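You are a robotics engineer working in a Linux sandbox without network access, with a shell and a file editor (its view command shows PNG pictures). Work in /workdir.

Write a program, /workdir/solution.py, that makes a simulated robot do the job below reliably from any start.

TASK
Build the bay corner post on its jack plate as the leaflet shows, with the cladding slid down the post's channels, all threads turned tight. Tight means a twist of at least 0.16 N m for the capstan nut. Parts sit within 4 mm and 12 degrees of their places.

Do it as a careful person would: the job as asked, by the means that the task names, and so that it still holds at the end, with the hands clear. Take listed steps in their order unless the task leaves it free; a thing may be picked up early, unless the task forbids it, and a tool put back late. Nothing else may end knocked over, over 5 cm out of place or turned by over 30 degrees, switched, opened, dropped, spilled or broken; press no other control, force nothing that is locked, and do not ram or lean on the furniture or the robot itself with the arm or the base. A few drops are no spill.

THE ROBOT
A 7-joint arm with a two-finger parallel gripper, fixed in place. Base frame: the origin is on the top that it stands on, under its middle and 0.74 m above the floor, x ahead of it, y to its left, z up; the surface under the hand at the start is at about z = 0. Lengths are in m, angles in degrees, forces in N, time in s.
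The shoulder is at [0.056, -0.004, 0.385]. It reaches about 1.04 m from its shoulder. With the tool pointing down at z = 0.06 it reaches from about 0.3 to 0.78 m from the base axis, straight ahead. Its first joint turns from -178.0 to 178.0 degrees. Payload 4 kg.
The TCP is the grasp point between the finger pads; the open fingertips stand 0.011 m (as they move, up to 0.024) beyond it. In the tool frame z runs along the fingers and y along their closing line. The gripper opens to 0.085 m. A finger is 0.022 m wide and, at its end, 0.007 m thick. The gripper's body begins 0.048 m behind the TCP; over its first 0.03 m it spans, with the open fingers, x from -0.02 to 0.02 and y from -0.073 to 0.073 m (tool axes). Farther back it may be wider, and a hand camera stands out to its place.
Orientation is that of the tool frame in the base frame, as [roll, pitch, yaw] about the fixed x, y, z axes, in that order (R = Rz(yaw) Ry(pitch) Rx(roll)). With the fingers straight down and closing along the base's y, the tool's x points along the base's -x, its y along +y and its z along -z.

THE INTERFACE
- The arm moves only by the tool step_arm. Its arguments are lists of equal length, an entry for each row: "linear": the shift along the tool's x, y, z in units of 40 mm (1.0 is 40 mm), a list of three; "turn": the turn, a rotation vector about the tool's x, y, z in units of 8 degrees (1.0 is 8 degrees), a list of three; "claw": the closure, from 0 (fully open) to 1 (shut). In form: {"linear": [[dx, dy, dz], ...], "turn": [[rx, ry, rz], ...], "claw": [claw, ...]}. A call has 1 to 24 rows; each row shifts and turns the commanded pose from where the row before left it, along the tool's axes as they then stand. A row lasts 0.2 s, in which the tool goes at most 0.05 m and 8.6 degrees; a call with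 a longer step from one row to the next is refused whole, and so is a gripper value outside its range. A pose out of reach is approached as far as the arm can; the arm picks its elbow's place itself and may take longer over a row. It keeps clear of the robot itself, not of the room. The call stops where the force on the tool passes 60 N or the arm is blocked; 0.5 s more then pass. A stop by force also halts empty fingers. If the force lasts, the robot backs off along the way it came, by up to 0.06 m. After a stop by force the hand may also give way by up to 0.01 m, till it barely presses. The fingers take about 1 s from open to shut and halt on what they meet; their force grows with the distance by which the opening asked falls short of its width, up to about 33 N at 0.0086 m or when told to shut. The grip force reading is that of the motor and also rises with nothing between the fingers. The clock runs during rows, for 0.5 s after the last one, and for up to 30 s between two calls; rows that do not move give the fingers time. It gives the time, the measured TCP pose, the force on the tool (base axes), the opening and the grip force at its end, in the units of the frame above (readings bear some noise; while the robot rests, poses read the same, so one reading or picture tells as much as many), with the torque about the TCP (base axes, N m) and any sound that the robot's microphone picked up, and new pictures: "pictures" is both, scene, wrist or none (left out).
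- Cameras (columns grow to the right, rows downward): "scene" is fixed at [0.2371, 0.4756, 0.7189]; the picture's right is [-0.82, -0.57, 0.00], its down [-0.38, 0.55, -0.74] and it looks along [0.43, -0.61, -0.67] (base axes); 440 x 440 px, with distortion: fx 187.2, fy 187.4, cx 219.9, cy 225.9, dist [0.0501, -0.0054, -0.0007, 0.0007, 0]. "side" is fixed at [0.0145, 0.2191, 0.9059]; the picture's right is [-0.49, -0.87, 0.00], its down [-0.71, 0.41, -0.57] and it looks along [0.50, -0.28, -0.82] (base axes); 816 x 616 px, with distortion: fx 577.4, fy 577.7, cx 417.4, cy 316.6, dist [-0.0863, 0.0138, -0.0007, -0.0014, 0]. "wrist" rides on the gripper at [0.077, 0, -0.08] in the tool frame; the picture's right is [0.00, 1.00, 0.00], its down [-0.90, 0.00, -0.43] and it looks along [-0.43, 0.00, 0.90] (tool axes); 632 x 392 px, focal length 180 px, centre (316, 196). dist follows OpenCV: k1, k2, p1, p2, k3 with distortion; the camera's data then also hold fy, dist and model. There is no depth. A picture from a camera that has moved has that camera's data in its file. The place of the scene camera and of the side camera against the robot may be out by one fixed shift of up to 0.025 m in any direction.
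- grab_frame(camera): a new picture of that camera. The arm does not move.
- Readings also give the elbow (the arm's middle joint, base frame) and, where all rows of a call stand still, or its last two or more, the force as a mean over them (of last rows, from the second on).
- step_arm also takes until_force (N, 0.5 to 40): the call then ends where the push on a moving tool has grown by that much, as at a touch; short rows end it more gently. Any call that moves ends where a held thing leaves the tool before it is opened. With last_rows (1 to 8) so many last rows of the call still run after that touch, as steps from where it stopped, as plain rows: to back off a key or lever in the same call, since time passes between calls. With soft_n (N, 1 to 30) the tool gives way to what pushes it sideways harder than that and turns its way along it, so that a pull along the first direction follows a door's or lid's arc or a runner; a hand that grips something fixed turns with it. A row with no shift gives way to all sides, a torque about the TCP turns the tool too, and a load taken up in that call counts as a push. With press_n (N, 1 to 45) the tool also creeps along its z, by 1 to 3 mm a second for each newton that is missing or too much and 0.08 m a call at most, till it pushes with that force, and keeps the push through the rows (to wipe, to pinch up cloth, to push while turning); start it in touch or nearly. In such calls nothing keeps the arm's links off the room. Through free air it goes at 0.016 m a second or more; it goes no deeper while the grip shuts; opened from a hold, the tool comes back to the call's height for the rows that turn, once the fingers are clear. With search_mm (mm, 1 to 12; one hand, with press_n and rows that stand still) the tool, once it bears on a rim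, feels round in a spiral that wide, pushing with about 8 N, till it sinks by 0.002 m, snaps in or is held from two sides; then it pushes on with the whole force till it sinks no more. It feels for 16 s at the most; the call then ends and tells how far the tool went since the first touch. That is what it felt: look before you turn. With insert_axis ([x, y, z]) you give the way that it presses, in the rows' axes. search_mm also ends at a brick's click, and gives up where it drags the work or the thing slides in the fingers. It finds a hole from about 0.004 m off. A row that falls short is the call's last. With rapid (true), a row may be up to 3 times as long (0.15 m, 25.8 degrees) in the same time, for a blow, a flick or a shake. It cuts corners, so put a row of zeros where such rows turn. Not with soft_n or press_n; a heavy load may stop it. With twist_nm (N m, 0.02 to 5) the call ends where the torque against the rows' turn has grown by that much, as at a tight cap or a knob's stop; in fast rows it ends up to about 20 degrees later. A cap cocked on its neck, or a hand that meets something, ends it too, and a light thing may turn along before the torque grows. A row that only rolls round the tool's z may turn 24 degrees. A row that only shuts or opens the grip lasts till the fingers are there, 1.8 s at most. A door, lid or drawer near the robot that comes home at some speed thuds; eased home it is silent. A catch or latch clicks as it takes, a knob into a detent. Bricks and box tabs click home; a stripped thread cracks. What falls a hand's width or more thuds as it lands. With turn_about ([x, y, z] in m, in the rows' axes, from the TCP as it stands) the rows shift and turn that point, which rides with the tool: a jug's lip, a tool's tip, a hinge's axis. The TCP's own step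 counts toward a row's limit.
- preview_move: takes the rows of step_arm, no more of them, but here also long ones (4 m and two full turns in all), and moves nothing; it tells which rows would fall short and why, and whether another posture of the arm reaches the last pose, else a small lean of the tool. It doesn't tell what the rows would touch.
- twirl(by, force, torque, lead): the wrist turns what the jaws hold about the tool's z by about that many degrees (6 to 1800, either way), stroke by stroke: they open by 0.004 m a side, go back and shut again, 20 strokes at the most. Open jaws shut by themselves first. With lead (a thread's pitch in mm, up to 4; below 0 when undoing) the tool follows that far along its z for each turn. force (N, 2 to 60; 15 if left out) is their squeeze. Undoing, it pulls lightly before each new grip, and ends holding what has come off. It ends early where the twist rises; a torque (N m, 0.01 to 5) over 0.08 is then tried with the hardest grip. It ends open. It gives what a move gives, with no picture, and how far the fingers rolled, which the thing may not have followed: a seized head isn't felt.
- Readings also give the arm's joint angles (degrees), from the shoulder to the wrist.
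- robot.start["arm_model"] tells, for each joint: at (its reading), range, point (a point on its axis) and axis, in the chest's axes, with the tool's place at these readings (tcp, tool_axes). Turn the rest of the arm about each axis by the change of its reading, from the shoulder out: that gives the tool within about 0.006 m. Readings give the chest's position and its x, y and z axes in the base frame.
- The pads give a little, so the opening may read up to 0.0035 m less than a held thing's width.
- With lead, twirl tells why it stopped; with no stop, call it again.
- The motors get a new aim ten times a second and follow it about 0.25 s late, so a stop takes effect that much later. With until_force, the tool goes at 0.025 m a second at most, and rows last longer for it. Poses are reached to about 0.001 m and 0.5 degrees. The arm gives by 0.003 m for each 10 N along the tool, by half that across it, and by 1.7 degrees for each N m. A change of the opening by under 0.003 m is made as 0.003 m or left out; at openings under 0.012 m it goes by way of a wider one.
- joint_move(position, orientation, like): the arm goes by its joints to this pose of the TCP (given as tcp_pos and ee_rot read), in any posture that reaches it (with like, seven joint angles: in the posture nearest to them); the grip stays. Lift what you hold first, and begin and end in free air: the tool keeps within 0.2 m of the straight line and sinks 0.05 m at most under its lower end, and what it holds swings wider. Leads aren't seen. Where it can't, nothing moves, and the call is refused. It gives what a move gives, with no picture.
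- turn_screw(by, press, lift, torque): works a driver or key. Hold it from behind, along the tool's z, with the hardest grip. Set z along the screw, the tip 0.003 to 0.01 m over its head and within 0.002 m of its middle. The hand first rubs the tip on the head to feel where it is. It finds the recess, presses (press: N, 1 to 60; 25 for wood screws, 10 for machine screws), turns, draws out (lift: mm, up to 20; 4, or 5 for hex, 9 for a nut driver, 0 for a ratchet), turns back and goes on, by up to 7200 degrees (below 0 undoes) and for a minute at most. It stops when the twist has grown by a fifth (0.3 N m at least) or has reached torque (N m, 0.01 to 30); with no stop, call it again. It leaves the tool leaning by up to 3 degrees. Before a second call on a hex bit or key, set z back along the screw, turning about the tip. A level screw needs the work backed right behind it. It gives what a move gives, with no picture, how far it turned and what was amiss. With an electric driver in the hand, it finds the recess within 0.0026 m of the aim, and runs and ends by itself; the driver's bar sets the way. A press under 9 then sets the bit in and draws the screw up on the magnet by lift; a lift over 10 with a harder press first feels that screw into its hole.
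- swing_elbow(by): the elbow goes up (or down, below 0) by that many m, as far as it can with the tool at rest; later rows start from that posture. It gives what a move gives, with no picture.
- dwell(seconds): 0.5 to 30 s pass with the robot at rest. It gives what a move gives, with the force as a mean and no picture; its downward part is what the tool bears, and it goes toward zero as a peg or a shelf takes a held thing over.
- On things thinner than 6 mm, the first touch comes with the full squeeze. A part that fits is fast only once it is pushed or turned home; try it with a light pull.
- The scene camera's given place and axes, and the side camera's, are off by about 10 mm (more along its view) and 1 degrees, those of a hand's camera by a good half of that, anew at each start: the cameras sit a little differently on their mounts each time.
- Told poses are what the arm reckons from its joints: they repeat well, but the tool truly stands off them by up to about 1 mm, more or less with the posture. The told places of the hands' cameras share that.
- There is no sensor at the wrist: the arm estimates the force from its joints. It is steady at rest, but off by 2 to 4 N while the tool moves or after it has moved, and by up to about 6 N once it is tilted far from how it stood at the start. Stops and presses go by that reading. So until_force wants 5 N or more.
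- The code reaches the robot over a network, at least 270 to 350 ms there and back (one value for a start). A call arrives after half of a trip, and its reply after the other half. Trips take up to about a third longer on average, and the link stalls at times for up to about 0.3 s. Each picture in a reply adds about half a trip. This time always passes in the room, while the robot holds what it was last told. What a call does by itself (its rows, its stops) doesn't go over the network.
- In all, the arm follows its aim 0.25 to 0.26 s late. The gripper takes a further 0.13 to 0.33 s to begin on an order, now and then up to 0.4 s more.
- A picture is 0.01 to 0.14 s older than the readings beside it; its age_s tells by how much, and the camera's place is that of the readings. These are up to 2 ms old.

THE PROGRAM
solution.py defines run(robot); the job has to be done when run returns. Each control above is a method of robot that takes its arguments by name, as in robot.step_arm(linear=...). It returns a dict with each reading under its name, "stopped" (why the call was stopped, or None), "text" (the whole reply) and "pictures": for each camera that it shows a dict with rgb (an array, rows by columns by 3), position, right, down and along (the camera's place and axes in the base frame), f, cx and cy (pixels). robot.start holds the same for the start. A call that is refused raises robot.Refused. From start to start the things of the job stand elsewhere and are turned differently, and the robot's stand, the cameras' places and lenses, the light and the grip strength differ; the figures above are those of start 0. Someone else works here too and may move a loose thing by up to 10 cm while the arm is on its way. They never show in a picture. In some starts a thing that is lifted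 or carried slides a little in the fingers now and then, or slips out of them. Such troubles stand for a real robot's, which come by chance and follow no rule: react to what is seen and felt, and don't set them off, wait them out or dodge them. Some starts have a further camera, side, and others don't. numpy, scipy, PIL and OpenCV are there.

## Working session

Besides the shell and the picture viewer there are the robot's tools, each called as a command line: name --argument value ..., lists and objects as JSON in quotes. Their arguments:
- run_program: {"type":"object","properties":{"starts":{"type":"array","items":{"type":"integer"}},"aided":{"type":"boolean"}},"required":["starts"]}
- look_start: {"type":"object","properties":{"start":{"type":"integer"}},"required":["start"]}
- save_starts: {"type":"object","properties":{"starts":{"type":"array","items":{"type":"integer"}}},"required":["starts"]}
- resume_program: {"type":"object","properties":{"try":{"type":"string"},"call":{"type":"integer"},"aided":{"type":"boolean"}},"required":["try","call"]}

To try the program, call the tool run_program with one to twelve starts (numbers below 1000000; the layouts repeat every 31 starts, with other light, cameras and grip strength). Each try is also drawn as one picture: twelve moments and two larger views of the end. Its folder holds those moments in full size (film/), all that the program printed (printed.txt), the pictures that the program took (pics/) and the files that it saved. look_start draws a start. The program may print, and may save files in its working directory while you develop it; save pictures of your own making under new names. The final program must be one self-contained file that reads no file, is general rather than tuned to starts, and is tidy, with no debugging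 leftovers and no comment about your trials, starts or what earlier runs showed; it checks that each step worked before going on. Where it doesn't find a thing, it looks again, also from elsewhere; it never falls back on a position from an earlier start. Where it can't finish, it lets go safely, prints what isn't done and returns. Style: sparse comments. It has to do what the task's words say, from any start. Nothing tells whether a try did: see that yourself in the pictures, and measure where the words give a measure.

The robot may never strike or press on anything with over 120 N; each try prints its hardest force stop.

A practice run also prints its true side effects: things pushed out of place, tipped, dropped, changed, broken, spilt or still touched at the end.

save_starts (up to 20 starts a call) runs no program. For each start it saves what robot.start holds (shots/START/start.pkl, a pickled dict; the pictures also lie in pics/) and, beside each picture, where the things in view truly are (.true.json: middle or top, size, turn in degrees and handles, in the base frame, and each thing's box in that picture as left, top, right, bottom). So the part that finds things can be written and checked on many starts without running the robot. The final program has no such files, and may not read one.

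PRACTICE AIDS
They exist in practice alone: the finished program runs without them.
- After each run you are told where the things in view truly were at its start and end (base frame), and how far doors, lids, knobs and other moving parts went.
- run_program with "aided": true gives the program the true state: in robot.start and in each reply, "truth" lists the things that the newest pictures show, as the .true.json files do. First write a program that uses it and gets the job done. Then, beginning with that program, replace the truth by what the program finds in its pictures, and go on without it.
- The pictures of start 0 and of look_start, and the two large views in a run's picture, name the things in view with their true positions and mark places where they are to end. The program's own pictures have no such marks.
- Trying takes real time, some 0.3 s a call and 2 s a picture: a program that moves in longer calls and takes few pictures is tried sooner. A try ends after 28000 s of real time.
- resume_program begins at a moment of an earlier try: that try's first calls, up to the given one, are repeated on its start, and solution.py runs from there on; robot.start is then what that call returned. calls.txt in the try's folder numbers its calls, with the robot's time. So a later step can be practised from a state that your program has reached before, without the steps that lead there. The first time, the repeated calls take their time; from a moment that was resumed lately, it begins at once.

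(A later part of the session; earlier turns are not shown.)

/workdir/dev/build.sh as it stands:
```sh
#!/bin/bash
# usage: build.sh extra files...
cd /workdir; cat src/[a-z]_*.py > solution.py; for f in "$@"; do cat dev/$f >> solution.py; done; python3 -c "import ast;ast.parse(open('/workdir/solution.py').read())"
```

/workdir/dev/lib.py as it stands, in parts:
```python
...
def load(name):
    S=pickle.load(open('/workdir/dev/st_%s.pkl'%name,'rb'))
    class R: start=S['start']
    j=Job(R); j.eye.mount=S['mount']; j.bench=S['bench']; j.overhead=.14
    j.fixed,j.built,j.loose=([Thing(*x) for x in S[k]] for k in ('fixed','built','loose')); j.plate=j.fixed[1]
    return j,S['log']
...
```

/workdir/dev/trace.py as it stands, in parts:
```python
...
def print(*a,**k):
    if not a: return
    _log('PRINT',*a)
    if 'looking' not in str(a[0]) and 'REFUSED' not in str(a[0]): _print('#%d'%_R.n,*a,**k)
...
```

run_program --starts '[7,16,25,3,10,364]' --aided true

```text
start 7: the program ran to its end; ended at 1748 s after 590 calls; force stops 0; side effects: bay cover was dropped, not set down; bay nut was dropped, not set down; bay post was dropped, not set down; bay adaptor1 was dropped, not set down; picture: runs/060_start7/film.png
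truly, at the start (base frame, m): thrust washer middle [0.55, -0.129, 0.004], turned 33.0 degrees; post foot middle [0.65, 0.199, 0.015], turned 24.0 degrees; corner post middle [0.756, 0.381, 0.055], turned -98.0 degrees; frame adaptor middle [0.437, 0.046, 0.055], turned -43.0 degrees; frame adaptor middle [0.397, -0.174, 0.055], turned 16.0 degrees; corner cover middle [0.466, 0.257, 0.055], turned -39.0 degrees; post head middle [0.489, -0.054, 0.02], turned -152.0 degrees; capstan nut middle [0.748, 0.089, 0.009], turned -141.0 degrees
truly, at the end (base frame, m): thrust washer middle [0.537, 0.099, 0.036], turned 27.0 degrees; post foot middle [0.538, 0.1, 0.055], turned 44.0 degrees; corner post middle [0.538, 0.1, 0.101], turned -45.0 degrees; frame adaptor middle [0.515, 0.077, 0.101], turned -133.0 degrees; frame adaptor middle [0.56, 0.076, 0.101], turned -46.0 degrees; corner cover middle [0.538, 0.107, 0.101], turned 45.0 degrees; post head middle [0.539, 0.1, 0.158], turned 135.0 degrees; capstan nut middle [0.537, 0.099, 0.023], turned -121.0 degrees; jack plate middle [0.537, 0.099, 0.03], turned -136.0 degrees; leaflet middle [0.793, -0.096, 0.133], turned -134.0 degrees
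#588 The post is built.

start 16: the program ran to its end; ended at 1714 s after 538 calls; force stops 0; side effects: none; picture: runs/060_start16/film.png
truly, at the start (base frame, m): thrust washer middle [0.567, 0.149, 0.004], turned 171.0 degrees; post foot middle [0.495, 0.291, 0.015], turned 60.0 degrees; corner post middle [0.728, 0.107, 0.055], turned 176.0 degrees; frame adaptor middle [0.501, -0.122, 0.055], turned -92.0 degrees; frame adaptor middle [0.44, -0.247, 0.055], turned 20.0 degrees; corner cover middle [0.689, 0.002, 0.055], turned 97.0 degrees; post head middle [0.328, -0.021, 0.02], turned -173.0 degrees; capstan nut middle [0.616, 0.108, 0.009], turned 50.0 degrees; leaflet middle [0.717, -0.209, 0.133], turned -136.0 degrees; jack plate middle [0.502, 0.064, 0.03], turned -135.0 degrees
truly, at the end (base frame, m): thrust washer middle [0.503, 0.064, 0.036], turned 157.0 degrees; post foot middle [0.502, 0.064, 0.055], turned 43.0 degrees; corner post middle [0.502, 0.065, 0.101], turned 133.0 degrees; frame adaptor middle [0.478, 0.043, 0.101], turned -137.0 degrees; frame adaptor middle [0.524, 0.042, 0.101], turned -46.0 degrees; corner cover middle [0.502, 0.073, 0.101], turned 44.0 degrees; post head middle [0.503, 0.065, 0.158], turned -137.0 degrees; capstan nut middle [0.502, 0.064, 0.023], turned -116.0 degrees; jack plate middle [0.502, 0.064, 0.03], turned -136.0 degrees; leaflet middle [0.717, -0.209, 0.133], turned -136.0 degrees
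#536 The post is built.

start 25: the program ran to its end; ended at 1264 s after 436 calls; force stops 0; side effects: bay washer was dropped, not set down; bay foot was dropped, not set down; bay post was dropped, not set down; picture: runs/060_start25/film.png
truly, at the start (base frame, m): thrust washer middle [0.661, -0.017, 0.004], turned 140.0 degrees; post foot middle [0.635, 0.198, 0.015], turned -9.0 degrees; corner post middle [0.751, 0.236, 0.055], turned 72.0 degrees; frame adaptor middle [0.339, -0.086, 0.055], turned 63.0 degrees; frame adaptor middle [0.578, -0.069, 0.055], turned 134.0 degrees; corner cover middle [0.678, 0.076, 0.055], turned 117.0 degrees; post head middle [0.285, -0.163, 0.02], turned 97.0 degrees; capstan nut middle [0.512, -0.232, 0.009], turned 17.0 degrees; jack plate middle [0.502, 0.064, 0.03], turned -135.0 degrees
truly, at the end (base frame, m): thrust washer middle [0.503, 0.064, 0.036], turned -71.0 degrees; post foot middle [0.502, 0.063, 0.055], turned -45.0 degrees; corner post middle [0.503, 0.064, 0.101], turned -135.0 degrees; frame adaptor middle [0.526, 0.04, 0.101], turned -45.0 degrees; frame adaptor middle [0.48, 0.041, 0.101], turned -135.0 degrees; corner cover middle [0.503, 0.07, 0.101], turned 45.0 degrees; post head middle [0.504, 0.064, 0.158], turned 135.0 degrees; capstan nut middle [0.502, 0.064, 0.023], turned 44.0 degrees; jack plate middle [0.502, 0.064, 0.03], turned -136.0 degrees; leaflet middle [0.833, -0.116, 0.133], turned -134.0 degrees
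#434 The post is built.

start 3: the program ran to its end; ended at 2283 s after 753 calls; force stops 0; side effects: bay adaptor1 was dropped, not set down; bay post was dropped, not set down; bay nut was dropped, not set down; picture: runs/060_start3/film.png
truly, at the start (base frame, m): thrust washer middle [0.38, 0.066, 0.004], turned -4.0 degrees; post foot middle [0.381, 0.335, 0.015], turned 79.0 degrees; corner post middle [0.374, 0.594, 0.055], turned -83.0 degrees; frame adaptor middle [0.453, 0.081, 0.055], turned -93.0 degrees; frame adaptor middle [0.447, -0.129, 0.055], turned -121.0 degrees; corner cover middle [0.125, 0.424, 0.055], turned -79.0 degrees; post head middle [0.327, -0.127, 0.02], turned 92.0 degrees; capstan nut middle [0.175, -0.092, 0.009], turned 28.0 degrees; jack plate middle [0.31, 0.2, 0.03], turned -90.0 degrees; leaflet middle [0.625, 0.22, 0.133], turned -88.0 degrees
truly, at the end (base frame, m): thrust washer middle [0.309, 0.2, 0.036], turned -128.0 degrees; post foot middle [0.309, 0.201, 0.055], turned -1.0 degrees; corner post middle [0.309, 0.2, 0.101], turned -90.0 degrees; frame adaptor middle [0.309, 0.169, 0.101], turned -90.0 degrees; frame adaptor middle [0.341, 0.201, 0.101], turned 0.0 degrees; corner cover middle [0.303, 0.205, 0.101], turned 91.0 degrees; post head middle [0.309, 0.2, 0.158], turned 180.0 degrees; capstan nut middle [0.31, 0.2, 0.023], turned -120.0 degrees; jack plate middle [0.31, 0.2, 0.03], turned -90.0 degrees; leaflet middle [0.625, 0.22, 0.133], turned -88.0 degrees
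#751 The post is built.

start 10: the program ran to its end; ended at 1744 s after 615 calls; force stops 0; side effects: none; picture: runs/060_start10/film.png
truly, at the start (base frame, m): thrust washer middle [0.622, -0.061, 0.004], turned -125.0 degrees; post foot middle [0.505, 0.163, 0.015], turned -141.0 degrees; corner post middle [0.307, 0.342, 0.055], turned -12.0 degrees; frame adaptor middle [0.648, 0.023, 0.055], turned -24.0 degrees; frame adaptor middle [0.533, 0.03, 0.055], turned -110.0 degrees; corner cover middle [0.336, 0.106, 0.055], turned -37.0 degrees; post head middle [0.746, -0.224, 0.02], turned -20.0 degrees; capstan nut middle [0.483, -0.073, 0.009], turned 62.0 degrees; jack plate middle [0.431, 0.007, 0.03], turned -45.0 degrees
truly, at the end (base frame, m): thrust washer middle [0.432, 0.007, 0.036], turned -143.0 degrees; post foot middle [0.432, 0.007, 0.055], turned -136.0 degrees; corner post middle [0.433, 0.007, 0.101], turned -46.0 degrees; frame adaptor middle [0.455, -0.017, 0.101], turned -46.0 degrees; frame adaptor middle [0.456, 0.029, 0.101], turned 44.0 degrees; corner cover middle [0.425, 0.007, 0.101], turned 133.0 degrees; post head middle [0.433, 0.007, 0.158], turned -46.0 degrees; capstan nut middle [0.431, 0.007, 0.023], turned 104.0 degrees; jack plate middle [0.431, 0.007, 0.03], turned -45.0 degrees
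#613 The post is built.

start 364: the program ran to its end; ended at 1583 s after 558 calls; force stops 0; side effects: none; picture: runs/060_start364/film.png
truly, at the start (base frame, m): thrust washer middle [0.364, 0.302, 0.004], turned -70.0 degrees; post foot middle [0.303, 0.138, 0.015], turned -8.0 degrees; corner post middle [0.396, 0.048, 0.055], turned 170.0 degrees; frame adaptor middle [0.406, 0.35, 0.055], turned 16.0 degrees; frame adaptor middle [0.638, 0.493, 0.055], turned 152.0 degrees; corner cover middle [0.209, 0.213, 0.055], turned 122.0 degrees; post head middle [0.577, 0.392, 0.02], turned -53.0 degrees; capstan nut middle [0.479, 0.287, 0.009], turned 141.0 degrees; jack plate middle [0.417, 0.219, 0.03], turned 45.0 degrees
truly, at the end (base frame, m): thrust washer middle [0.418, 0.219, 0.036], turned 161.0 degrees; post foot middle [0.417, 0.219, 0.055], turned 45.0 degrees; corner post middle [0.416, 0.218, 0.101], turned -135.0 degrees; frame adaptor middle [0.394, 0.242, 0.101], turned 134.0 degrees; frame adaptor middle [0.439, 0.241, 0.101], turned 45.0 degrees; corner cover middle [0.416, 0.211, 0.101], turned -136.0 degrees; post head middle [0.416, 0.219, 0.158], turned -45.0 degrees; capstan nut middle [0.417, 0.219, 0.023], turned -109.0 degrees; jack plate middle [0.417, 0.219, 0.03], turned 44.0 degrees; leaflet middle [0.215, 0.515, 0.133], turned 48.0 degrees
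#556 The post is built.
```

```bash
cd /workdir; for d in runs/060_*; do echo == $d; grep -E "STEER|LOADED|CHAOS|RAISED.*Blocked|TOUCH|REFUSED" $d/dbg.txt | cut -c1-210; done; sed 's/>=26/>=60/' dev/t125.py > /tmp/t125.py; (python3 /tmp/t125.py 0 & python3 /tmp/t125.py 1; wait); python3 - <<'E'
import pickle,numpy as np
np.set_printoptions(precision=2,suppress=True)
O=sum((pickle.load(open('/tmp/carry%d.pkl'%i,'rb')) for i in (0,1)),[])
print(len(O))
for r,i,c in sorted(O,key=lambda o:o[2][:,1].min())[:10]: print(r,i,c[0],c[c[:,1].argmin()],c[-1],'zmax %.2f'%c[:,2].max())
E
```

```text
== runs/060_start10
#48 LOADED SWING True [-12.  32.  29.  98. -18.  55.   8.] [-31.  30.  -0.  97.  -0.  53.  -8.] [-31.  30.   1.  97.  -1.  53.  -8.] 0.001 0
CHAOS washer travel [ 36.36  24.26 160.13] tilt [-11.62  -7.35] yaw -25.68
CHAOS cover travel [-16.66 -14.09 190.85] tilt [ 4.88 11.42] yaw 154.21
#363 LOADED SWING True [ 45.  46. -15.  83.  -7.  76. -35.] [ 53.  45.  -0.  83. -17.  78. -26.] [ 53.  45.   0.  83. -17.  78. -26.] 0.001 0
#402 LOADED SWING True [ 20.  51. -17.  90. -39.  90. -37.] [ 30.  49.  -0.  91. -47.  97. -30.] [ 30.  49.  -1.  91. -46.  97. -30.] 0.000 0
#425 LOADED SWING True [ 12.  15.  17. 115.  -5.  50.  51.] [ -1.  15.   0. 115.   0.  50.  44.] [ -2.  15.  -0. 114.   1.  51.  44.] 0.001 0
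#503 straight STEER [-42.  70.  -0.  41. -16. 106. -24.] -> [-65.  38.   0. 122. 102. -52. -27.]
#503 straight STEER [-42.  68.   0.  40. -16. 109. -24.] -> [-65.  34.  -0. 121. 106. -53. -33.]
#508 LOADED SWING True [-58.  24. -22. 129.  46.  -5.   0.] [-41.  22.  -0. 130.  75. -12. -31.] [-42.  22.  -2. 130.  76. -12. -31.] 0.001 0
#536 LOADED SWING True [  31.   23.   36.  106.  -16.   56. -124.] [   5.   21.    0.  105.   -0.   54. -141.] [   6.   21.    2.  105.   -1.   54. -140.] 0.001 0
CHAOS head inside [  1.7    0.3  145.03] tilt [ 0.14 -0.23] yaw -1.44
== runs/060_start16
CHAOS cover travel [-101.84  138.48  192.38] tilt [ 18.05 -10.06] yaw -144.16
#324 LOADED SWING True [ 44.  39.  18. 103. -79.  16.  58.] [ 34.  38.   4. 103. -60.   8.  43.] [ 36.  38.   6. 103. -61.   9.  44.] 0.001 0
#327 LOADED SWING True [ 21.  48.  16.  65. -42. 112. -36.] [ 13.  48.  -0.  64. -35. 108. -42.] [ 13.  48.  -0.  64. -34. 108. -42.] 0.001 0
#355 LOADED SWING True [  42.   34.   50.   95.  -29.   64. -119.] [  11.   28.   -0.   94.   -0.   58. -146.] [  12.   28.    2.   94.   -1.   58. -144.] 0.001 0
CHAOS adaptor travel [-20.27  22.5  210.15] tilt [21.55  2.5 ] yaw 9.92
#419 LOADED SWING True [-8. 38.  8. 99. 21. 10. -9.] [-12.  38.   1.  99.  40.  12. -25.] [-11.  38.   3.  99.  36.  12. -22.] 0.001 0
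#422 LOADED SWING True [-32.  32. -28. 138.  97. -56. -16.] [-11.  28.   0. 139.  96. -71. -14.] [-12.  28.  -2. 139.  96. -70. -14.] 0.001 0
#506 LOADED SWING True [-30.  42. -59.  91.  38.  69.  97.] [  4.  28.  -0.  92.  -0.  59. 129.] [  3.  28.  -2.  92.   1.  59. 128.] 0.000 0
== runs/060_start25
CHAOS washer travel [-29.13  48.12 161.61] tilt [ 14.59 -13.34] yaw -21.10
#107 LOADED SWING True [ -1.  30.  -9. 126.  15.   5.  -6.] [  6.  30.  -0. 126. -32.   5.  40.] [  5.  30.  -1. 126. -25.   5.  33.] 0.001 0
CHAOS foot travel [-90.91   4.79 161.15] tilt [-1.1  8.4] yaw 16.63
CHAOS post travel [-224.4    44.31  166.85] tilt [-1.7  10.64] yaw 47.87
PRINT REFUSED joint_move {'position': [0.5267696053329353, 0.29272475200395887, 0.19779744179424627], 'orientation': [-142.3130871723343, 4.969646306547607, -26.113308753953458], 'like': [14.06162109692042, 38.
#239 LOADED SWING False [ -20.   56.  -58.  110. -118.  -15.   81.] [ 14.  38.  -2. 112. -80.  29.  29.] [ -20.   56.  -58.  110. -118.  -15.   81.] 0.000 0
PRINT REFUSED joint_move {'position': [0.3704457083868232, 0.25431410005770927, 0.2507621618286033], 'orientation': [-179.76878499212816, 60.093322063086944, -59.89745926635713], 'like': [2.8232421938408407, 44
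#241 LOADED SWING False [ -38.   81.  -82.  106. -156.  -53.   79.] [  3.  45.  -0. 107. -53.  75. -25.] [ -38.   81.  -82.  106. -156.  -53.   79.] 0.001 0
#283 straight STEER [41. 65.  0. 47. -4. 98.  2.] -> [ 74.  44.   0. 128. -83. -59.   9.]
#283 straight STEER [ 41.  63.  -0.  46.  -4. 101.   2.] -> [ 74.  39.  -0. 128. -86. -58.  15.]
#288 LOADED SWING True [ 66.  25.  20. 131. -50. -11.  -6.] [ 51.  24.  -0. 130. -66. -18.  12.] [ 52.  24.   1. 130. -65. -18.  11.] 0.000 0
#340 LOADED SWING True [ 23.  25.  17. 100.  -8.  57. -48.] [ 12.  25.   0.  99.  -0.  56. -57.] [ 11.  25.   0.  99.  -0.  56. -56.] 0.002 0
CHAOS cover inside [ -1.08   0.33 112.98] tilt [0.17 0.03] yaw 179.77
#375 LOADED SWING True [-13.  25. -24. 102.  12.  56.  29.] [  5.  22.  -0. 103.  -0.  55.  41.] [  4.  22.  -0. 103.  -0.  55.  41.] 0.001 0
#398 LOADED SWING True [-28.  41. -56.  91.  36.  68. 100.] [  4.  29.  -0.  92.   0.  59. 131.] [  3.  29.  -2.  92.   1.  60. 130.] 0.001 0
== runs/060_start3
CHAOS nut travel [ 60.04  73.71 157.37] tilt [-3.47 -6.52] yaw -73.15
#98 LOADED SWING True [ 53.  27.  19. 129. -19.  27.  27.] [ 39.  26.   0. 129.  -0.  25.   6.] [ 38.  26.  -1. 129.   0.  25.   6.] 0.001 0
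#158 LOADED SWING True [ 50.  31.  18. 120. -15.  42.   8.] [ 37.  31.  -0. 119.  -2.  40.  -6.] [ 37.  31.  -0. 119.  -2.  40.  -6.] 0.001 0
#179 LOADED SWING True [ 53.  26.  19. 129. -18.  28. -20.] [ 39.  25.  -0. 128.  -0.  27. -39.] [ 39.  25.   0. 128.  -1.  27. -38.] 0.001 0
CHAOS foot inside [-0.68 -0.07 48.92] tilt [ 0.37 -0.05] yaw 0.11
CHAOS post travel [-183.39   74.39  179.11] tilt [-13.2   7.6] yaw -42.71
#263 LOADED SWING True [ 42.  44. -32.  95.  29.  49. -26.] [62. 39. -0. 96. -0. 45. -2.] [62. 39.  1. 96. -1. 45. -1.] 0.001 0
#302 LOADED SWING True [ 57.  31.  16.  88.  31.  23. -13.] [ 46.  31.  -1.  88.  49.  28. -26.] [ 46.  31.  -0.  88.  48.  28. -25.] 0.000 0
#304 LOADED SWING True [ 27.  24. -16. 105.  62.  -8. -23.] [ 38.  23.  -0. 105.  73. -13. -38.] [ 37.  23.  -2. 105.  72. -13. -36.] 0.000 0
#376 LOADED SWING True [ 10.  45. -45. 109.  10.  54. -50.] [ 22.  39. -25. 110.  -7.  53. -32.] [ 22.  38. -24. 110.  -8.  54. -32.] 0.001 0
#378 LOADED SWING True [ 10.  57. -30.  91. -43.  70. -45.] [ 28.  52.   0.  92. -61.  86. -33.] [ 27.  52.  -1.  92. -60.  85. -33.] 0.000 0
#422 LOADED SWING True [  81.   16.   47.  119.  -14.   51. -116.] [  43.   13.   -0.  117.    0.   49. -134.] [  44.   13.    1.  118.    0.   49. -133.] 0.001 0
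CHAOS adaptor travel [235.02 137.93 161.76] tilt [-12.1    4.71] yaw -3.96
#536 LOADED SWING True [ -8.  27.   6. 119.  28.  11.  53.] [-14.  27.  -3. 118.  45.  13.  36.] [-14.  27.  -3. 118.  46.  13.  36.] 0.000 0
#538 LOADED SWING True [-62.  34. -22. 125.  55. -18.  26.] [-47.  31.  -1. 126.  65. -27.  12.] [-47.  31.  -2. 126.  63. -27.  14.] 0.000 0
#563 LOADED SWING True [-22.  25. -26. 105.  14.  53.  79.] [ -3.  23.  -0. 105.   0.  52.  93.] [ -4.  23.  -2. 106.   1.  52.  91.] 0.001 0
#680 LOADED SWING True [ 84.  34.  -8. 113. -42. -16.  -1.] [ 72.  37. -25. 112. -55. -24.  18.] [ 74.  36. -23. 112. -54. -22.  16.] 0.001 0
#682 LOADED SWING True [ 88.  26. -14. 136. -71. -58.  23.] [ 74.  29. -33. 136. -73. -67.  26.] [ 76.  29. -30. 135. -72. -66.  26.] 0.000 0
#705 LOADED SWING True [  6.  18. -36. 114.  14.  52. 130.] [ 35.  15.   0. 114.   0.  51. 145.] [ 34.  15.  -1. 114.   0.  51. 145.] 0.000 0
#743 LOADED SWING True [ 18.  20. -26. 124.  13.  39.   7.] [ 39.  17.   0. 125.  -0.  38.  21.] [ 37.  17.  -2. 124.   1.  38.  20.] 0.001 0
== runs/060_start364
#309 LOADED SWING True [ 17.  36. -20. 110.  19.  38. -19.] [ 31.  34.  -0. 110.  -0.  36.  -2.] [ 31.  34.  -0. 110.   0.  36.  -2.] 0.001 0
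#355 LOADED SWING True [ 20.  27. -15. 106.   9.  49.   5.] [ 31.  26.  -0. 106.  -0.  48.  13.] [ 31.  26.  -0. 106.   0.  48.  13.] 0.001 0
CHAOS post inside [-0.99  0.26 60.93] tilt [-0.11 -0.12] yaw 89.44
CHAOS cover inside [ -0.73  -0.01 155.27] tilt [-0.01 -0.05] yaw 178.90
#441 LOADED SWING True [ 78.  31.  61. 105. -30.  62. -52.] [ 37.  22.  -0. 104.   0.  54. -83.] [ 37.  22.   1. 104.  -0.  54. -83.] 0.000 0
CHAOS adaptor inside [ -0.87   0.41 105.95] tilt [-0.01 -0.23] yaw 89.45
CHAOS head travel [160.96 -13.38 186.87] tilt [-17.68  12.14] yaw 83.77
== runs/060_start7
CHAOS nut travel [-117.04  120.83  158.55] tilt [-5.53  2.62] yaw 0.26
CHAOS washer inside [ 0.73 -1.66 45.05] tilt [-0.13 -0.28] yaw -0.00
CHAOS post travel [-220.72   -4.69  164.29] tilt [-17.71   4.78] yaw 63.30
#215 straight STEER [  8.  44.  -0.  98. -52.  20.  79.] -> [ 84.  46.   0. 117.  50.  70.  15.]
#219 LOADED SWING True [ 95.  30.  16. 114.  43.  78.  35.] [ 84.  30.  -0. 114.  47.  83.  29.] [ 82.  30.  -2. 114.  47.  84.  29.] 0.001 0
CHAOS cover travel [-17.39 -32.94 193.33] tilt [4.33 3.54] yaw 164.52
#305 straight STEER [ 52.  70.  -0.  50.  45. 102.  44.] -> [ 20.  24.  -0. 126. -64.  29. 116.]
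#308 LOADED SWING True [ 24.  40. -20.  83.  14.  75.  60.] [36. 38.  1. 84.  1. 74. 71.] [35. 38. -1. 84.  2. 74. 70.] 0.000 0
#358 LOADED SWING True [21. 27. 18. 96. -9. 58. 45.] [ 9. 27.  0. 96. -0. 57. 36.] [ 8. 27. -1. 96.  0. 58. 36.] 0.000 0
CHAOS adaptor inside [-0.46  0.12 88.59] tilt [-0.03  0.16] yaw -1.05
#400 LOADED SWING True [-34.  35. -44.  93.  26.  63.  -5.] [-6. 28.  0. 94.  0. 58. 18.] [-7. 28. -1. 94.  0. 59. 18.] 0.000 0
CHAOS adaptor travel [ 92.76 116.19 179.17] tilt [-5.13 -1.48] yaw -32.84
#461 LOADED SWING True [-16.  30.  23. 113. -18.  40.  19.] [-32.  29.  -0. 113.   0.  38.   2.] [-32.  29.   0. 113.  -0.  38.   3.] 0.001 0
#538 LOADED SWING True [-20.  33. -19. 111.  41.  -9.  15.] [ -7.  32.   0. 111.  65. -16. -14.] [ -7.  32.   1. 111.  64. -17. -14.] 0.001 0
92
060_start3 689 [-0.28 -0.06  0.03 29.9 ] [-0.48 -0.26  0.24 39.84] [-0.25 -0.09  0.08 60.1 ] zmax 0.31
060_start25 296 [-0.16 -0.25  0.03 30.16] [-0.16 -0.26  0.22 23.76] [-0.11 -0.22  0.07 60.1 ] zmax 0.25
060_start7 226 [-0.14  0.04  0.03 29.8 ] [ 0.08 -0.25  0.34 60.25] [ 0.08 -0.25  0.07 60.3 ] zmax 0.34
060_start364 46 [0.09 0.   0.03 9.9 ] [-0.22 -0.25  0.17 10.03] [-0.22 -0.25  0.02  8.91] zmax 0.17
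060_start364 58 [-0.22 -0.25  0.02  0.14] [-0.22 -0.25  0.04  0.2 ] [-0.   -0.    0.17  0.37] zmax 0.17
060_start7 246 [ 0.08 -0.24  0.1   0.32] [ 0.08 -0.24  0.1   0.32] [ 0.   -0.    0.14  0.1 ] zmax 0.25
060_start7 341 [-0.05 -0.24  0.1   0.1 ] [-0.05 -0.24  0.1   0.1 ] [-0.01 -0.03  0.15  0.  ] zmax 0.28
060_start7 316 [-0.12 -0.11  0.07 59.9 ] [-0.02 -0.23  0.3  21.42] [-0.02 -0.22  0.08 29.9 ] zmax 0.32
060_start25 248 [-0.13 -0.05  0.03 30.  ] [-0.04 -0.23  0.1  60.33] [-0.04 -0.23  0.07 60.2 ] zmax 0.25
060_start7 568 [ 0.01 -0.23  0.1   0.14] [ 0.01 -0.23  0.1   0.14] [0.   0.04 0.15 0.14] zmax 0.28
```

```bash
cd /workdir; grep -E "REFUSED" runs/060_start25/dbg.txt | sed 's/.*\]}//' | cut -c1-400; sed -n '/#229/,/#250/p' runs/060_start25/dbg.txt | grep -v REFUSED | cut -c1-160 | head -20; grep -l "REFUSED" runs/0[3-5]*/dbg.txt | wc -l; ls runs/0[3-5]*/dbg.txt | wc -l; cp -r src dev/src_061; dev/build.sh; cp solution.py dev/solution_061_clean.py; wc -l solution.py; awk 'length>120' solution.py | wc -l; grep -cE "Spy|CHAOS|_log|pickle" solution.py
```

```text
 it found no way there; nothing moved
 it found no way there; nothing moved
16
119
1969 solution.py
0
0
```

run_program --starts '[372,373,374,375,376,377,378,379,380,381,382,383]'

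```text
start 372: the program ran to its end; ended at 1400 s after 475 calls; force stops 0; side effects: none; picture: runs/061_start372/film.png
truly, at the start (base frame, m): thrust washer middle [0.58, -0.137, 0.004], turned 87.0 degrees; post foot middle [0.387, 0.071, 0.015], turned -31.0 degrees; corner post middle [0.42, 0.185, 0.055], turned 130.0 degrees; frame adaptor middle [0.584, 0.059, 0.055], turned 53.0 degrees; frame adaptor middle [0.672, -0.426, 0.055], turned -35.0 degrees; corner cover middle [0.222, 0.182, 0.055], turned -127.0 degrees; post head middle [0.629, -0.285, 0.02], turned 28.0 degrees; capstan nut middle [0.381, -0.214, 0.009], turned 77.0 degrees; leaflet middle [0.672, 0.235, 0.133], turned -48.0 degrees; jack plate middle [0.502, -0.064, 0.03], turned -45.0 degrees
truly, at the end (base frame, m): thrust washer middle [0.502, -0.064, 0.036], turned -90.0 degrees; post foot middle [0.502, -0.064, 0.055], turned -44.0 degrees; corner post middle [0.501, -0.064, 0.101], turned 46.0 degrees; frame adaptor middle [0.523, -0.041, 0.101], turned 46.0 degrees; frame adaptor middle [0.524, -0.086, 0.101], turned -44.0 degrees; corner cover middle [0.493, -0.064, 0.101], turned 136.0 degrees; post head middle [0.502, -0.064, 0.158], turned 46.0 degrees; capstan nut middle [0.502, -0.064, 0.023], turned 105.0 degrees; jack plate middle [0.502, -0.064, 0.03], turned -46.0 degrees; leaflet middle [0.672, 0.235, 0.133], turned -48.0 degrees
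the washer slipped out of the fingers; looking for it
the washer is not between the fingers; looking for it
the washer is not between the fingers; looking for it
the foot slipped out of the fingers; looking for it
the foot slipped out of the fingers; looking for it
the post slipped out of the fingers; looking for it
The post is built.

start 373: the program ran to its end; ended at 654 s after 235 calls; force stops 0; side effects: none; picture: runs/061_start373/film.png
truly, at the start (base frame, m): thrust washer middle [0.573, 0.363, 0.004], turned -162.0 degrees; post foot middle [0.39, 0.351, 0.015], turned -125.0 degrees; corner post middle [0.378, 0.087, 0.055], turned -164.0 degrees; frame adaptor middle [0.528, 0.255, 0.055], turned 134.0 degrees; frame adaptor middle [0.556, 0.636, 0.055], turned 39.0 degrees; corner cover middle [0.251, 0.118, 0.055], turned -177.0 degrees; post head middle [0.669, 0.324, 0.02], turned 176.0 degrees; capstan nut middle [0.517, 0.427, 0.009], turned 175.0 degrees; leaflet middle [0.225, 0.503, 0.133], turned 48.0 degrees; jack plate middle [0.417, 0.219, 0.03], turned 45.0 degrees
truly, at the end (base frame, m): thrust washer middle [0.417, 0.219, 0.036], turned -164.0 degrees; post foot middle [0.417, 0.22, 0.055], turned -135.0 degrees; corner post middle [0.417, 0.219, 0.101], turned -135.0 degrees; frame adaptor middle [0.395, 0.241, 0.101], turned 135.0 degrees; frame adaptor middle [0.44, 0.242, 0.101], turned 46.0 degrees; corner cover middle [0.417, 0.211, 0.101], turned -135.0 degrees; post head middle [0.418, 0.219, 0.158], turned 135.0 degrees; capstan nut middle [0.417, 0.219, 0.023], turned 174.0 degrees; jack plate middle [0.417, 0.219, 0.03], turned 44.0 degrees; leaflet middle [0.225, 0.503, 0.133],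 turned 48.0 degrees
The post is built.

start 374: the program ran to its end; ended at 780 s after 289 calls; force stops 0; side effects: none; picture: runs/061_start374/film.png
truly, at the start (base frame, m): thrust washer middle [0.602, -0.11, 0.004], turned 166.0 degrees; post foot middle [0.36, 0.062, 0.015], turned 45.0 degrees; corner post middle [0.438, 0.213, 0.055], turned 8.0 degrees; frame adaptor middle [0.548, 0.112, 0.055], turned 32.0 degrees; frame adaptor middle [0.471, -0.192, 0.055], turned 58.0 degrees; corner cover middle [0.332, 0.234, 0.055], turned 43.0 degrees; post head middle [0.697, -0.315, 0.02], turned 52.0 degrees; capstan nut middle [0.892, -0.166, 0.009], turned 91.0 degrees; leaflet middle [0.729, 0.151, 0.133], turned -42.0 degrees; jack plate middle [0.502, -0.064, 0.03], turned -45.0 degrees
truly, at the end (base frame, m): thrust washer middle [0.503, -0.064, 0.036], turned 166.0 degrees; post foot middle [0.502, -0.064, 0.055], turned -46.0 degrees; corner post middle [0.502, -0.063, 0.101], turned -136.0 degrees; frame adaptor middle [0.525, -0.041, 0.101], turned 44.0 degrees; frame adaptor middle [0.523, -0.086, 0.101], turned -46.0 degrees; corner cover middle [0.495, -0.063, 0.101], turned 134.0 degrees; post head middle [0.502, -0.063, 0.158], turned 44.0 degrees; capstan nut middle [0.502, -0.064, 0.023], turned 119.0 degrees; jack plate middle [0.502, -0.064, 0.03], turned -46.0 degrees; leaflet middle [0.729, 0.151, 0.133], turned -42.0 degrees
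The post is built.

start 375: the program ran to its end; ended at 720 s after 261 calls; force stops 0; side effects: none; picture: runs/061_start375/film.png
truly, at the start (base frame, m): thrust washer middle [0.38, 0.066, 0.004], turned -4.0 degrees; post foot middle [0.381, 0.335, 0.015], turned 79.0 degrees; corner post middle [0.374, 0.594, 0.055], turned -83.0 degrees; frame adaptor middle [0.453, 0.081, 0.055], turned -93.0 degrees; frame adaptor middle [0.447, -0.129, 0.055], turned -121.0 degrees; corner cover middle [0.125, 0.424, 0.055], turned -79.0 degrees; post head middle [0.327, -0.127, 0.02], turned 92.0 degrees; capstan nut middle [0.175, -0.092, 0.009], turned 28.0 degrees
truly, at the end (base frame, m): thrust washer middle [0.31, 0.199, 0.036], turned 142.0 degrees; post foot middle [0.31, 0.199, 0.055], turned 0.0 degrees; corner post middle [0.309, 0.199, 0.101], turned 179.0 degrees; frame adaptor middle [0.308, 0.166, 0.101], turned -91.0 degrees; frame adaptor middle [0.34, 0.198, 0.101], turned 0.0 degrees; corner cover middle [0.304, 0.203, 0.101], turned 90.0 degrees; post head middle [0.309, 0.198, 0.158], turned 179.0 degrees; capstan nut middle [0.31, 0.2, 0.023], turned -31.0 degrees; jack plate middle [0.31, 0.2, 0.03], turned -90.0 degrees; leaflet middle [0.625, 0.22, 0.133], turned -88.0 degrees
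The post is built.

start 376: the program ran to its end; ended at 750 s after 285 calls; force stops 0; side effects: none; picture: runs/061_start376/film.png
truly, at the start (base frame, m): thrust washer middle [0.441, 0.23, 0.004], turned -21.0 degrees; post foot middle [0.616, -0.039, 0.015], turned 23.0 degrees; corner post middle [0.76, 0.23, 0.055], turned -127.0 degrees; frame adaptor middle [0.539, -0.133, 0.055], turned 76.0 degrees; frame adaptor middle [0.462, -0.039, 0.055], turned 3.0 degrees; corner cover middle [0.704, 0.133, 0.055], turned -43.0 degrees; post head middle [0.301, -0.043, 0.02], turned -175.0 degrees; capstan nut middle [0.587, 0.205, 0.009], turned -120.0 degrees; jack plate middle [0.537, 0.099, 0.03], turned -135.0 degrees; leaflet middle [0.795, -0.109, 0.133], turned -136.0 degrees
truly, at the end (base frame, m): thrust washer middle [0.538, 0.099, 0.036], turned -38.0 degrees; post foot middle [0.538, 0.099, 0.055], turned 45.0 degrees; corner post middle [0.539, 0.099, 0.101], turned -135.0 degrees; frame adaptor middle [0.516, 0.076, 0.101], turned -135.0 degrees; frame adaptor middle [0.562, 0.076, 0.101], turned -45.0 degrees; corner cover middle [0.539, 0.106, 0.101], turned 45.0 degrees; post head middle [0.539, 0.099, 0.158], turned -135.0 degrees; capstan nut middle [0.537, 0.099, 0.023], turned -150.0 degrees; jack plate middle [0.537, 0.099, 0.03], turned -135.0 degrees; leaflet middle [0.795, -0.109, 0.133], turned -136.0 degrees
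the washer has moved; looking for it
The post is built.

start 377: the program ran to its end; ended at 730 s after 269 calls; force stops 0; side effects: none; picture: runs/061_start377/film.png
truly, at the start (base frame, m): thrust washer middle [0.594, -0.141, 0.004], turned -136.0 degrees; post foot middle [0.391, -0.131, 0.015], turned 170.0 degrees; corner post middle [0.436, 0.217, 0.055], turned 74.0 degrees; frame adaptor middle [0.733, -0.073, 0.055], turned -87.0 degrees; frame adaptor middle [0.632, -0.2, 0.055], turned -94.0 degrees; corner cover middle [0.579, 0.033, 0.055], turned 81.0 degrees; post head middle [0.629, -0.388, 0.02], turned 38.0 degrees; capstan nut middle [0.814, -0.151, 0.009], turned -163.0 degrees; jack plate middle [0.502, -0.064, 0.03], turned -45.0 degrees; leaflet middle [0.767, 0.113, 0.133], turned -45.0 degrees
truly, at the end (base frame, m): thrust washer middle [0.502, -0.064, 0.036], turned -37.0 degrees; post foot middle [0.503, -0.064, 0.055], turned 134.0 degrees; corner post middle [0.504, -0.064, 0.101], turned -46.0 degrees; frame adaptor middle [0.527, -0.042, 0.101], turned 45.0 degrees; frame adaptor middle [0.526, -0.087, 0.101], turned -46.0 degrees; corner cover middle [0.497, -0.064, 0.101], turned 134.0 degrees; post head middle [0.504, -0.064, 0.158], turned 45.0 degrees; capstan nut middle [0.502, -0.064, 0.023], turned -135.0 degrees; jack plate middle [0.502, -0.064, 0.03], turned -46.0 degrees; leaflet middle [0.767, 0.113, 0.133], turned -45.0 degrees
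The post is built.

start 378: the program ran to its end; ended at 1086 s after 384 calls; force stops 0; side effects: none; picture: runs/061_start378/film.png
truly, at the start (base frame, m): thrust washer middle [0.607, 0.15, 0.004], turned -47.0 degrees; post foot middle [0.72, 0.486, 0.015], turned -129.0 degrees; corner post middle [0.694, 0.214, 0.055], turned -167.0 degrees; frame adaptor middle [0.489, 0.023, 0.055], turned 133.0 degrees; frame adaptor middle [0.485, -0.126, 0.055], turned -116.0 degrees; corner cover middle [0.839, 0.398, 0.055], turned -41.0 degrees; post head middle [0.38, 0.029, 0.02], turned -55.0 degrees; capstan nut middle [0.504, 0.123, 0.009], turned 108.0 degrees; leaflet middle [0.777, 0.029, 0.133], turned -134.0 degrees
truly, at the end (base frame, m): thrust washer middle [0.538, 0.241, 0.036], turned -7.0 degrees; post foot middle [0.537, 0.241, 0.055], turned -135.0 degrees; corner post middle [0.537, 0.24, 0.101], turned -135.0 degrees; frame adaptor middle [0.514, 0.218, 0.101], turned -135.0 degrees; frame adaptor middle [0.56, 0.217, 0.101], turned -45.0 degrees; corner cover middle [0.537, 0.248, 0.101], turned 46.0 degrees; post head middle [0.537, 0.24, 0.158], turned -45.0 degrees; capstan nut middle [0.537, 0.241, 0.023], turned 103.0 degrees; jack plate middle [0.537, 0.241, 0.03], turned -136.0 degrees; leaflet middle [0.777, 0.029, 0.133], turned -134.0 degrees
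the adaptor slipped out of the fingers; looking for it
the adaptor was not set down upright; looking for it
the adaptor slipped out of the fingers; looking for it
The post is built.

start 379: the program ran to its end; ended at 1217 s after 407 calls; force stops 0; side effects: none; picture: runs/061_start379/film.png
truly, at the start (base frame, m): thrust washer middle [0.55, -0.129, 0.004], turned 33.0 degrees; post foot middle [0.65, 0.199, 0.015], turned 24.0 degrees; corner post middle [0.756, 0.381, 0.055], turned -98.0 degrees; frame adaptor middle [0.437, 0.046, 0.055], turned -43.0 degrees; frame adaptor middle [0.397, -0.174, 0.055], turned 16.0 degrees; corner cover middle [0.466, 0.257, 0.055], turned -39.0 degrees; post head middle [0.489, -0.054, 0.02], turned -152.0 degrees; capstan nut middle [0.748, 0.089, 0.009], turned -141.0 degrees; jack plate middle [0.537, 0.099, 0.03], turned -135.0 degrees
truly, at the end (base frame, m): thrust washer middle [0.537, 0.099, 0.036], turned 23.0 degrees; post foot middle [0.537, 0.099, 0.055], turned 44.0 degrees; corner post middle [0.536, 0.099, 0.101], turned -46.0 degrees; frame adaptor middle [0.512, 0.077, 0.101], turned -136.0 degrees; frame adaptor middle [0.558, 0.076, 0.101], turned -46.0 degrees; corner cover middle [0.537, 0.107, 0.101], turned 44.0 degrees; post head middle [0.537, 0.099, 0.158], turned -136.0 degrees; capstan nut middle [0.537, 0.099, 0.023], turned -144.0 degrees; jack plate middle [0.537, 0.099, 0.03], turned -136.0 degrees; leaflet middle [0.793, -0.096, 0.133], turned -134.0 degrees
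the nut slipped out of the fingers; looking for it
the foot slipped out of the fingers; looking for it
the post slipped out of the fingers; looking for it
the adaptor slipped out of the fingers; looking for it
the adaptor slipped out of the fingers; looking for it
The post is built.

start 380: the program ran to its end; ended at 871 s after 320 calls; force stops 0; side effects: none; picture: runs/061_start380/film.png
truly, at the start (base frame, m): thrust washer middle [0.363, -0.115, 0.004], turned -14.0 degrees; post foot middle [0.483, 0.016, 0.015], turned 94.0 degrees; corner post middle [0.577, 0.305, 0.055], turned -75.0 degrees; frame adaptor middle [0.569, -0.058, 0.055], turned -101.0 degrees; frame adaptor middle [0.394, -0.04, 0.055], turned 170.0 degrees; corner cover middle [0.69, 0.467, 0.055], turned 143.0 degrees; post head middle [0.232, -0.196, 0.02], turned 145.0 degrees; capstan nut middle [0.396, 0.193, 0.009], turned -136.0 degrees; leaflet middle [0.757, -0.088, 0.133], turned -137.0 degrees
truly, at the end (base frame, m): thrust washer middle [0.537, 0.169, 0.036], turned 83.0 degrees; post foot middle [0.537, 0.169, 0.055], turned 135.0 degrees; corner post middle [0.537, 0.17, 0.101], turned -45.0 degrees; frame adaptor middle [0.56, 0.147, 0.101], turned -45.0 degrees; frame adaptor middle [0.514, 0.147, 0.101], turned -135.0 degrees; corner cover middle [0.537, 0.177, 0.101], turned 46.0 degrees; post head middle [0.538, 0.17, 0.158], turned -135.0 degrees; capstan nut middle [0.537, 0.169, 0.023], turned -59.0 degrees; jack plate middle [0.537, 0.169, 0.03], turned -135.0 degrees; leaflet middle [0.757, -0.088, 0.133], turned -137.0 degrees
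the nut has moved; looking for it
the nut slipped out of the fingers; looking for it
the post slipped out of the fingers; looking for it
The post is built.

start 381: the program ran to its end; ended at 808 s after 295 calls; force stops 0; side effects: none; picture: runs/061_start381/film.png
truly, at the start (base frame, m): thrust washer middle [0.541, -0.094, 0.004], turned -64.0 degrees; post foot middle [0.684, 0.075, 0.015], turned -56.0 degrees; corner post middle [0.887, 0.284, 0.055], turned -144.0 degrees; frame adaptor middle [0.378, 0.085, 0.055], turned 152.0 degrees; frame adaptor middle [0.51, 0.069, 0.055], turned -51.0 degrees; corner cover middle [0.644, 0.388, 0.055], turned -30.0 degrees; post head middle [0.368, -0.141, 0.02], turned 157.0 degrees; capstan nut middle [0.391, -0.017, 0.009], turned -145.0 degrees; jack plate middle [0.608, 0.17, 0.03], turned -135.0 degrees; leaflet middle [0.861, -0.048, 0.133], turned -135.0 degrees
truly, at the end (base frame, m): thrust washer middle [0.609, 0.17, 0.036], turned -36.0 degrees; post foot middle [0.608, 0.171, 0.055], turned -45.0 degrees; corner post middle [0.608, 0.171, 0.101], turned -135.0 degrees; frame adaptor middle [0.631, 0.149, 0.101], turned -45.0 degrees; frame adaptor middle [0.585, 0.149, 0.101], turned -135.0 degrees; corner cover middle [0.608, 0.179, 0.101], turned 46.0 degrees; post head middle [0.608, 0.172, 0.158], turned -135.0 degrees; capstan nut middle [0.608, 0.17, 0.023], turned -130.0 degrees; jack plate middle [0.608, 0.17, 0.03], turned -136.0 degrees; leaflet middle [0.861, -0.048, 0.133], turned -135.0 degrees
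the nut slipped out of the fingers; looking for it
The post is built.

start 382: the program ran to its end; ended at 1191 s after 420 calls; force stops 0; side effects: none; picture: runs/061_start382/film.png
truly, at the start (base frame, m): thrust washer middle [0.622, -0.061, 0.004], turned -125.0 degrees; post foot middle [0.505, 0.163, 0.015], turned -141.0 degrees; corner post middle [0.307, 0.342, 0.055], turned -12.0 degrees; frame adaptor middle [0.648, 0.023, 0.055], turned -24.0 degrees; frame adaptor middle [0.533, 0.03, 0.055], turned -110.0 degrees; corner cover middle [0.336, 0.106, 0.055], turned -37.0 degrees; post head middle [0.746, -0.224, 0.02], turned -20.0 degrees; capstan nut middle [0.483, -0.073, 0.009], turned 62.0 degrees; jack plate middle [0.431, 0.007, 0.03], turned -45.0 degrees
truly, at the end (base frame, m): thrust washer middle [0.432, 0.007, 0.036], turned -158.0 degrees; post foot middle [0.432, 0.007, 0.055], turned -135.0 degrees; corner post middle [0.432, 0.007, 0.101], turned -46.0 degrees; frame adaptor middle [0.456, 0.029, 0.101], turned 45.0 degrees; frame adaptor middle [0.454, -0.016, 0.101], turned -45.0 degrees; corner cover middle [0.426, 0.007, 0.101], turned 134.0 degrees; post head middle [0.433, 0.007, 0.158], turned -45.0 degrees; capstan nut middle [0.431, 0.007, 0.023], turned 121.0 degrees; jack plate middle [0.431, 0.007, 0.03], turned -46.0 degrees; leaflet middle [0.707, 0.214, 0.133], turned -43.0 degrees
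the cover slipped out of the fingers; looking for it
the adaptor slipped out of the fingers; looking for it
the adaptor slipped out of the fingers; looking for it
The post is built.

start 383: the program ran to its end; ended at 715 s after 297 calls; force stops 0; side effects: none; picture: runs/061_start383/film.png
truly, at the start (base frame, m): thrust washer middle [0.431, -0.069, 0.004], turned 155.0 degrees; post foot middle [0.693, 0.271, 0.015], turned -52.0 degrees; corner post middle [0.849, 0.242, 0.055], turned 20.0 degrees; frame adaptor middle [0.635, 0.016, 0.055], turned 31.0 degrees; frame adaptor middle [0.726, 0.053, 0.055], turned 112.0 degrees; corner cover middle [0.72, 0.149, 0.055], turned -130.0 degrees; post head middle [0.339, -0.007, 0.02], turned 5.0 degrees; capstan nut middle [0.446, 0.106, 0.009], turned -128.0 degrees; jack plate middle [0.573, 0.135, 0.03], turned -135.0 degrees
truly, at the end (base frame, m): thrust washer middle [0.573, 0.134, 0.036], turned 179.0 degrees; post foot middle [0.573, 0.135, 0.055], turned -46.0 degrees; corner post middle [0.574, 0.135, 0.101], turned 44.0 degrees; frame adaptor middle [0.597, 0.112, 0.101], turned -46.0 degrees; frame adaptor middle [0.55, 0.113, 0.101], turned -136.0 degrees; corner cover middle [0.574, 0.143, 0.101], turned 44.0 degrees; post head middle [0.574, 0.135, 0.158], turned 44.0 degrees; capstan nut middle [0.573, 0.135, 0.023], turned -118.0 degrees; jack plate middle [0.573, 0.135, 0.03], turned -136.0 degrees; leaflet middle [0.779, -0.112, 0.133], turned -130.0 degrees
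The post is built.
```

```bash
cd /workdir && cmp solution.py dev/solution_061_clean.py && echo same && python3 -m py_compile solution.py && wc -l solution.py && grep -nE "open\(|pickle|np\.load|imwrite|truth|np\.save" solution.py; grep -n "#" solution.py | head -60; ls runs | tail -14; ls runs/061_start372
```

```text
same
1969 solution.py
39:# ---------------------------------------------------------------- geometry
149:# ---------------------------------------------------------------- shapes
401:# ---------------------------------------------------------------- arm
522:# ---------------------------------------------------------------- camera
713:        # The unknowns: the mount (6), the plate's place and turn (3), and the arm's own error in each view (6).
738:# ---------------------------------------------------------------- finding things
741:# How far a part may tip when it falls over, and towards which heading in its own frame.
744:# Logarithms of red over green, blue over green and brightness, against the bench's: lowest and highest.
749:# Heights of what a fallen part may have landed on: the bench or the plate, and other parts.
751:# How freely a pose is fitted: the spread of its six coordinates, and the reach in pixels of each round.
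886:        # Overexposed brass looks white.
889:        # A fallen part turns a broad face to the light; the washer on its rim turns both away.
978:# ---------------------------------------------------------------- moving among things
1156:# ---------------------------------------------------------------- surveying the bench
1160:    # Until the camera is calibrated, things may seem this much higher or lower than they are.
1172:        # Lying rib up, an adaptor has the edges of one leg of the cover; only its lighter colour tells them apart.
1355:# ---------------------------------------------------------------- choosing grasps
1357:# The pose is the tool's in the part's frame; the last stretch of the way in, slide, runs along the fingers.
1362:# In mm: the height of the grasp, how far up the pads it lies, and the lowest place for the fingertips.
1365:# x, y, heading, width, and how far the pads may reach past (x, y) along the heading.
1374:# In mm: the height at which a part meets what it goes onto, and that at which it comes to rest.
1661:# ---------------------------------------------------------------- the job
060_start364
060_start7
061_start372
061_start373
061_start374
061_start375
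061_start376
061_start377
061_start378
061_start379
061_start380
061_start381
061_start382
061_start383
calls.txt
film
film.png
pics
printed.txt
solution.py
```

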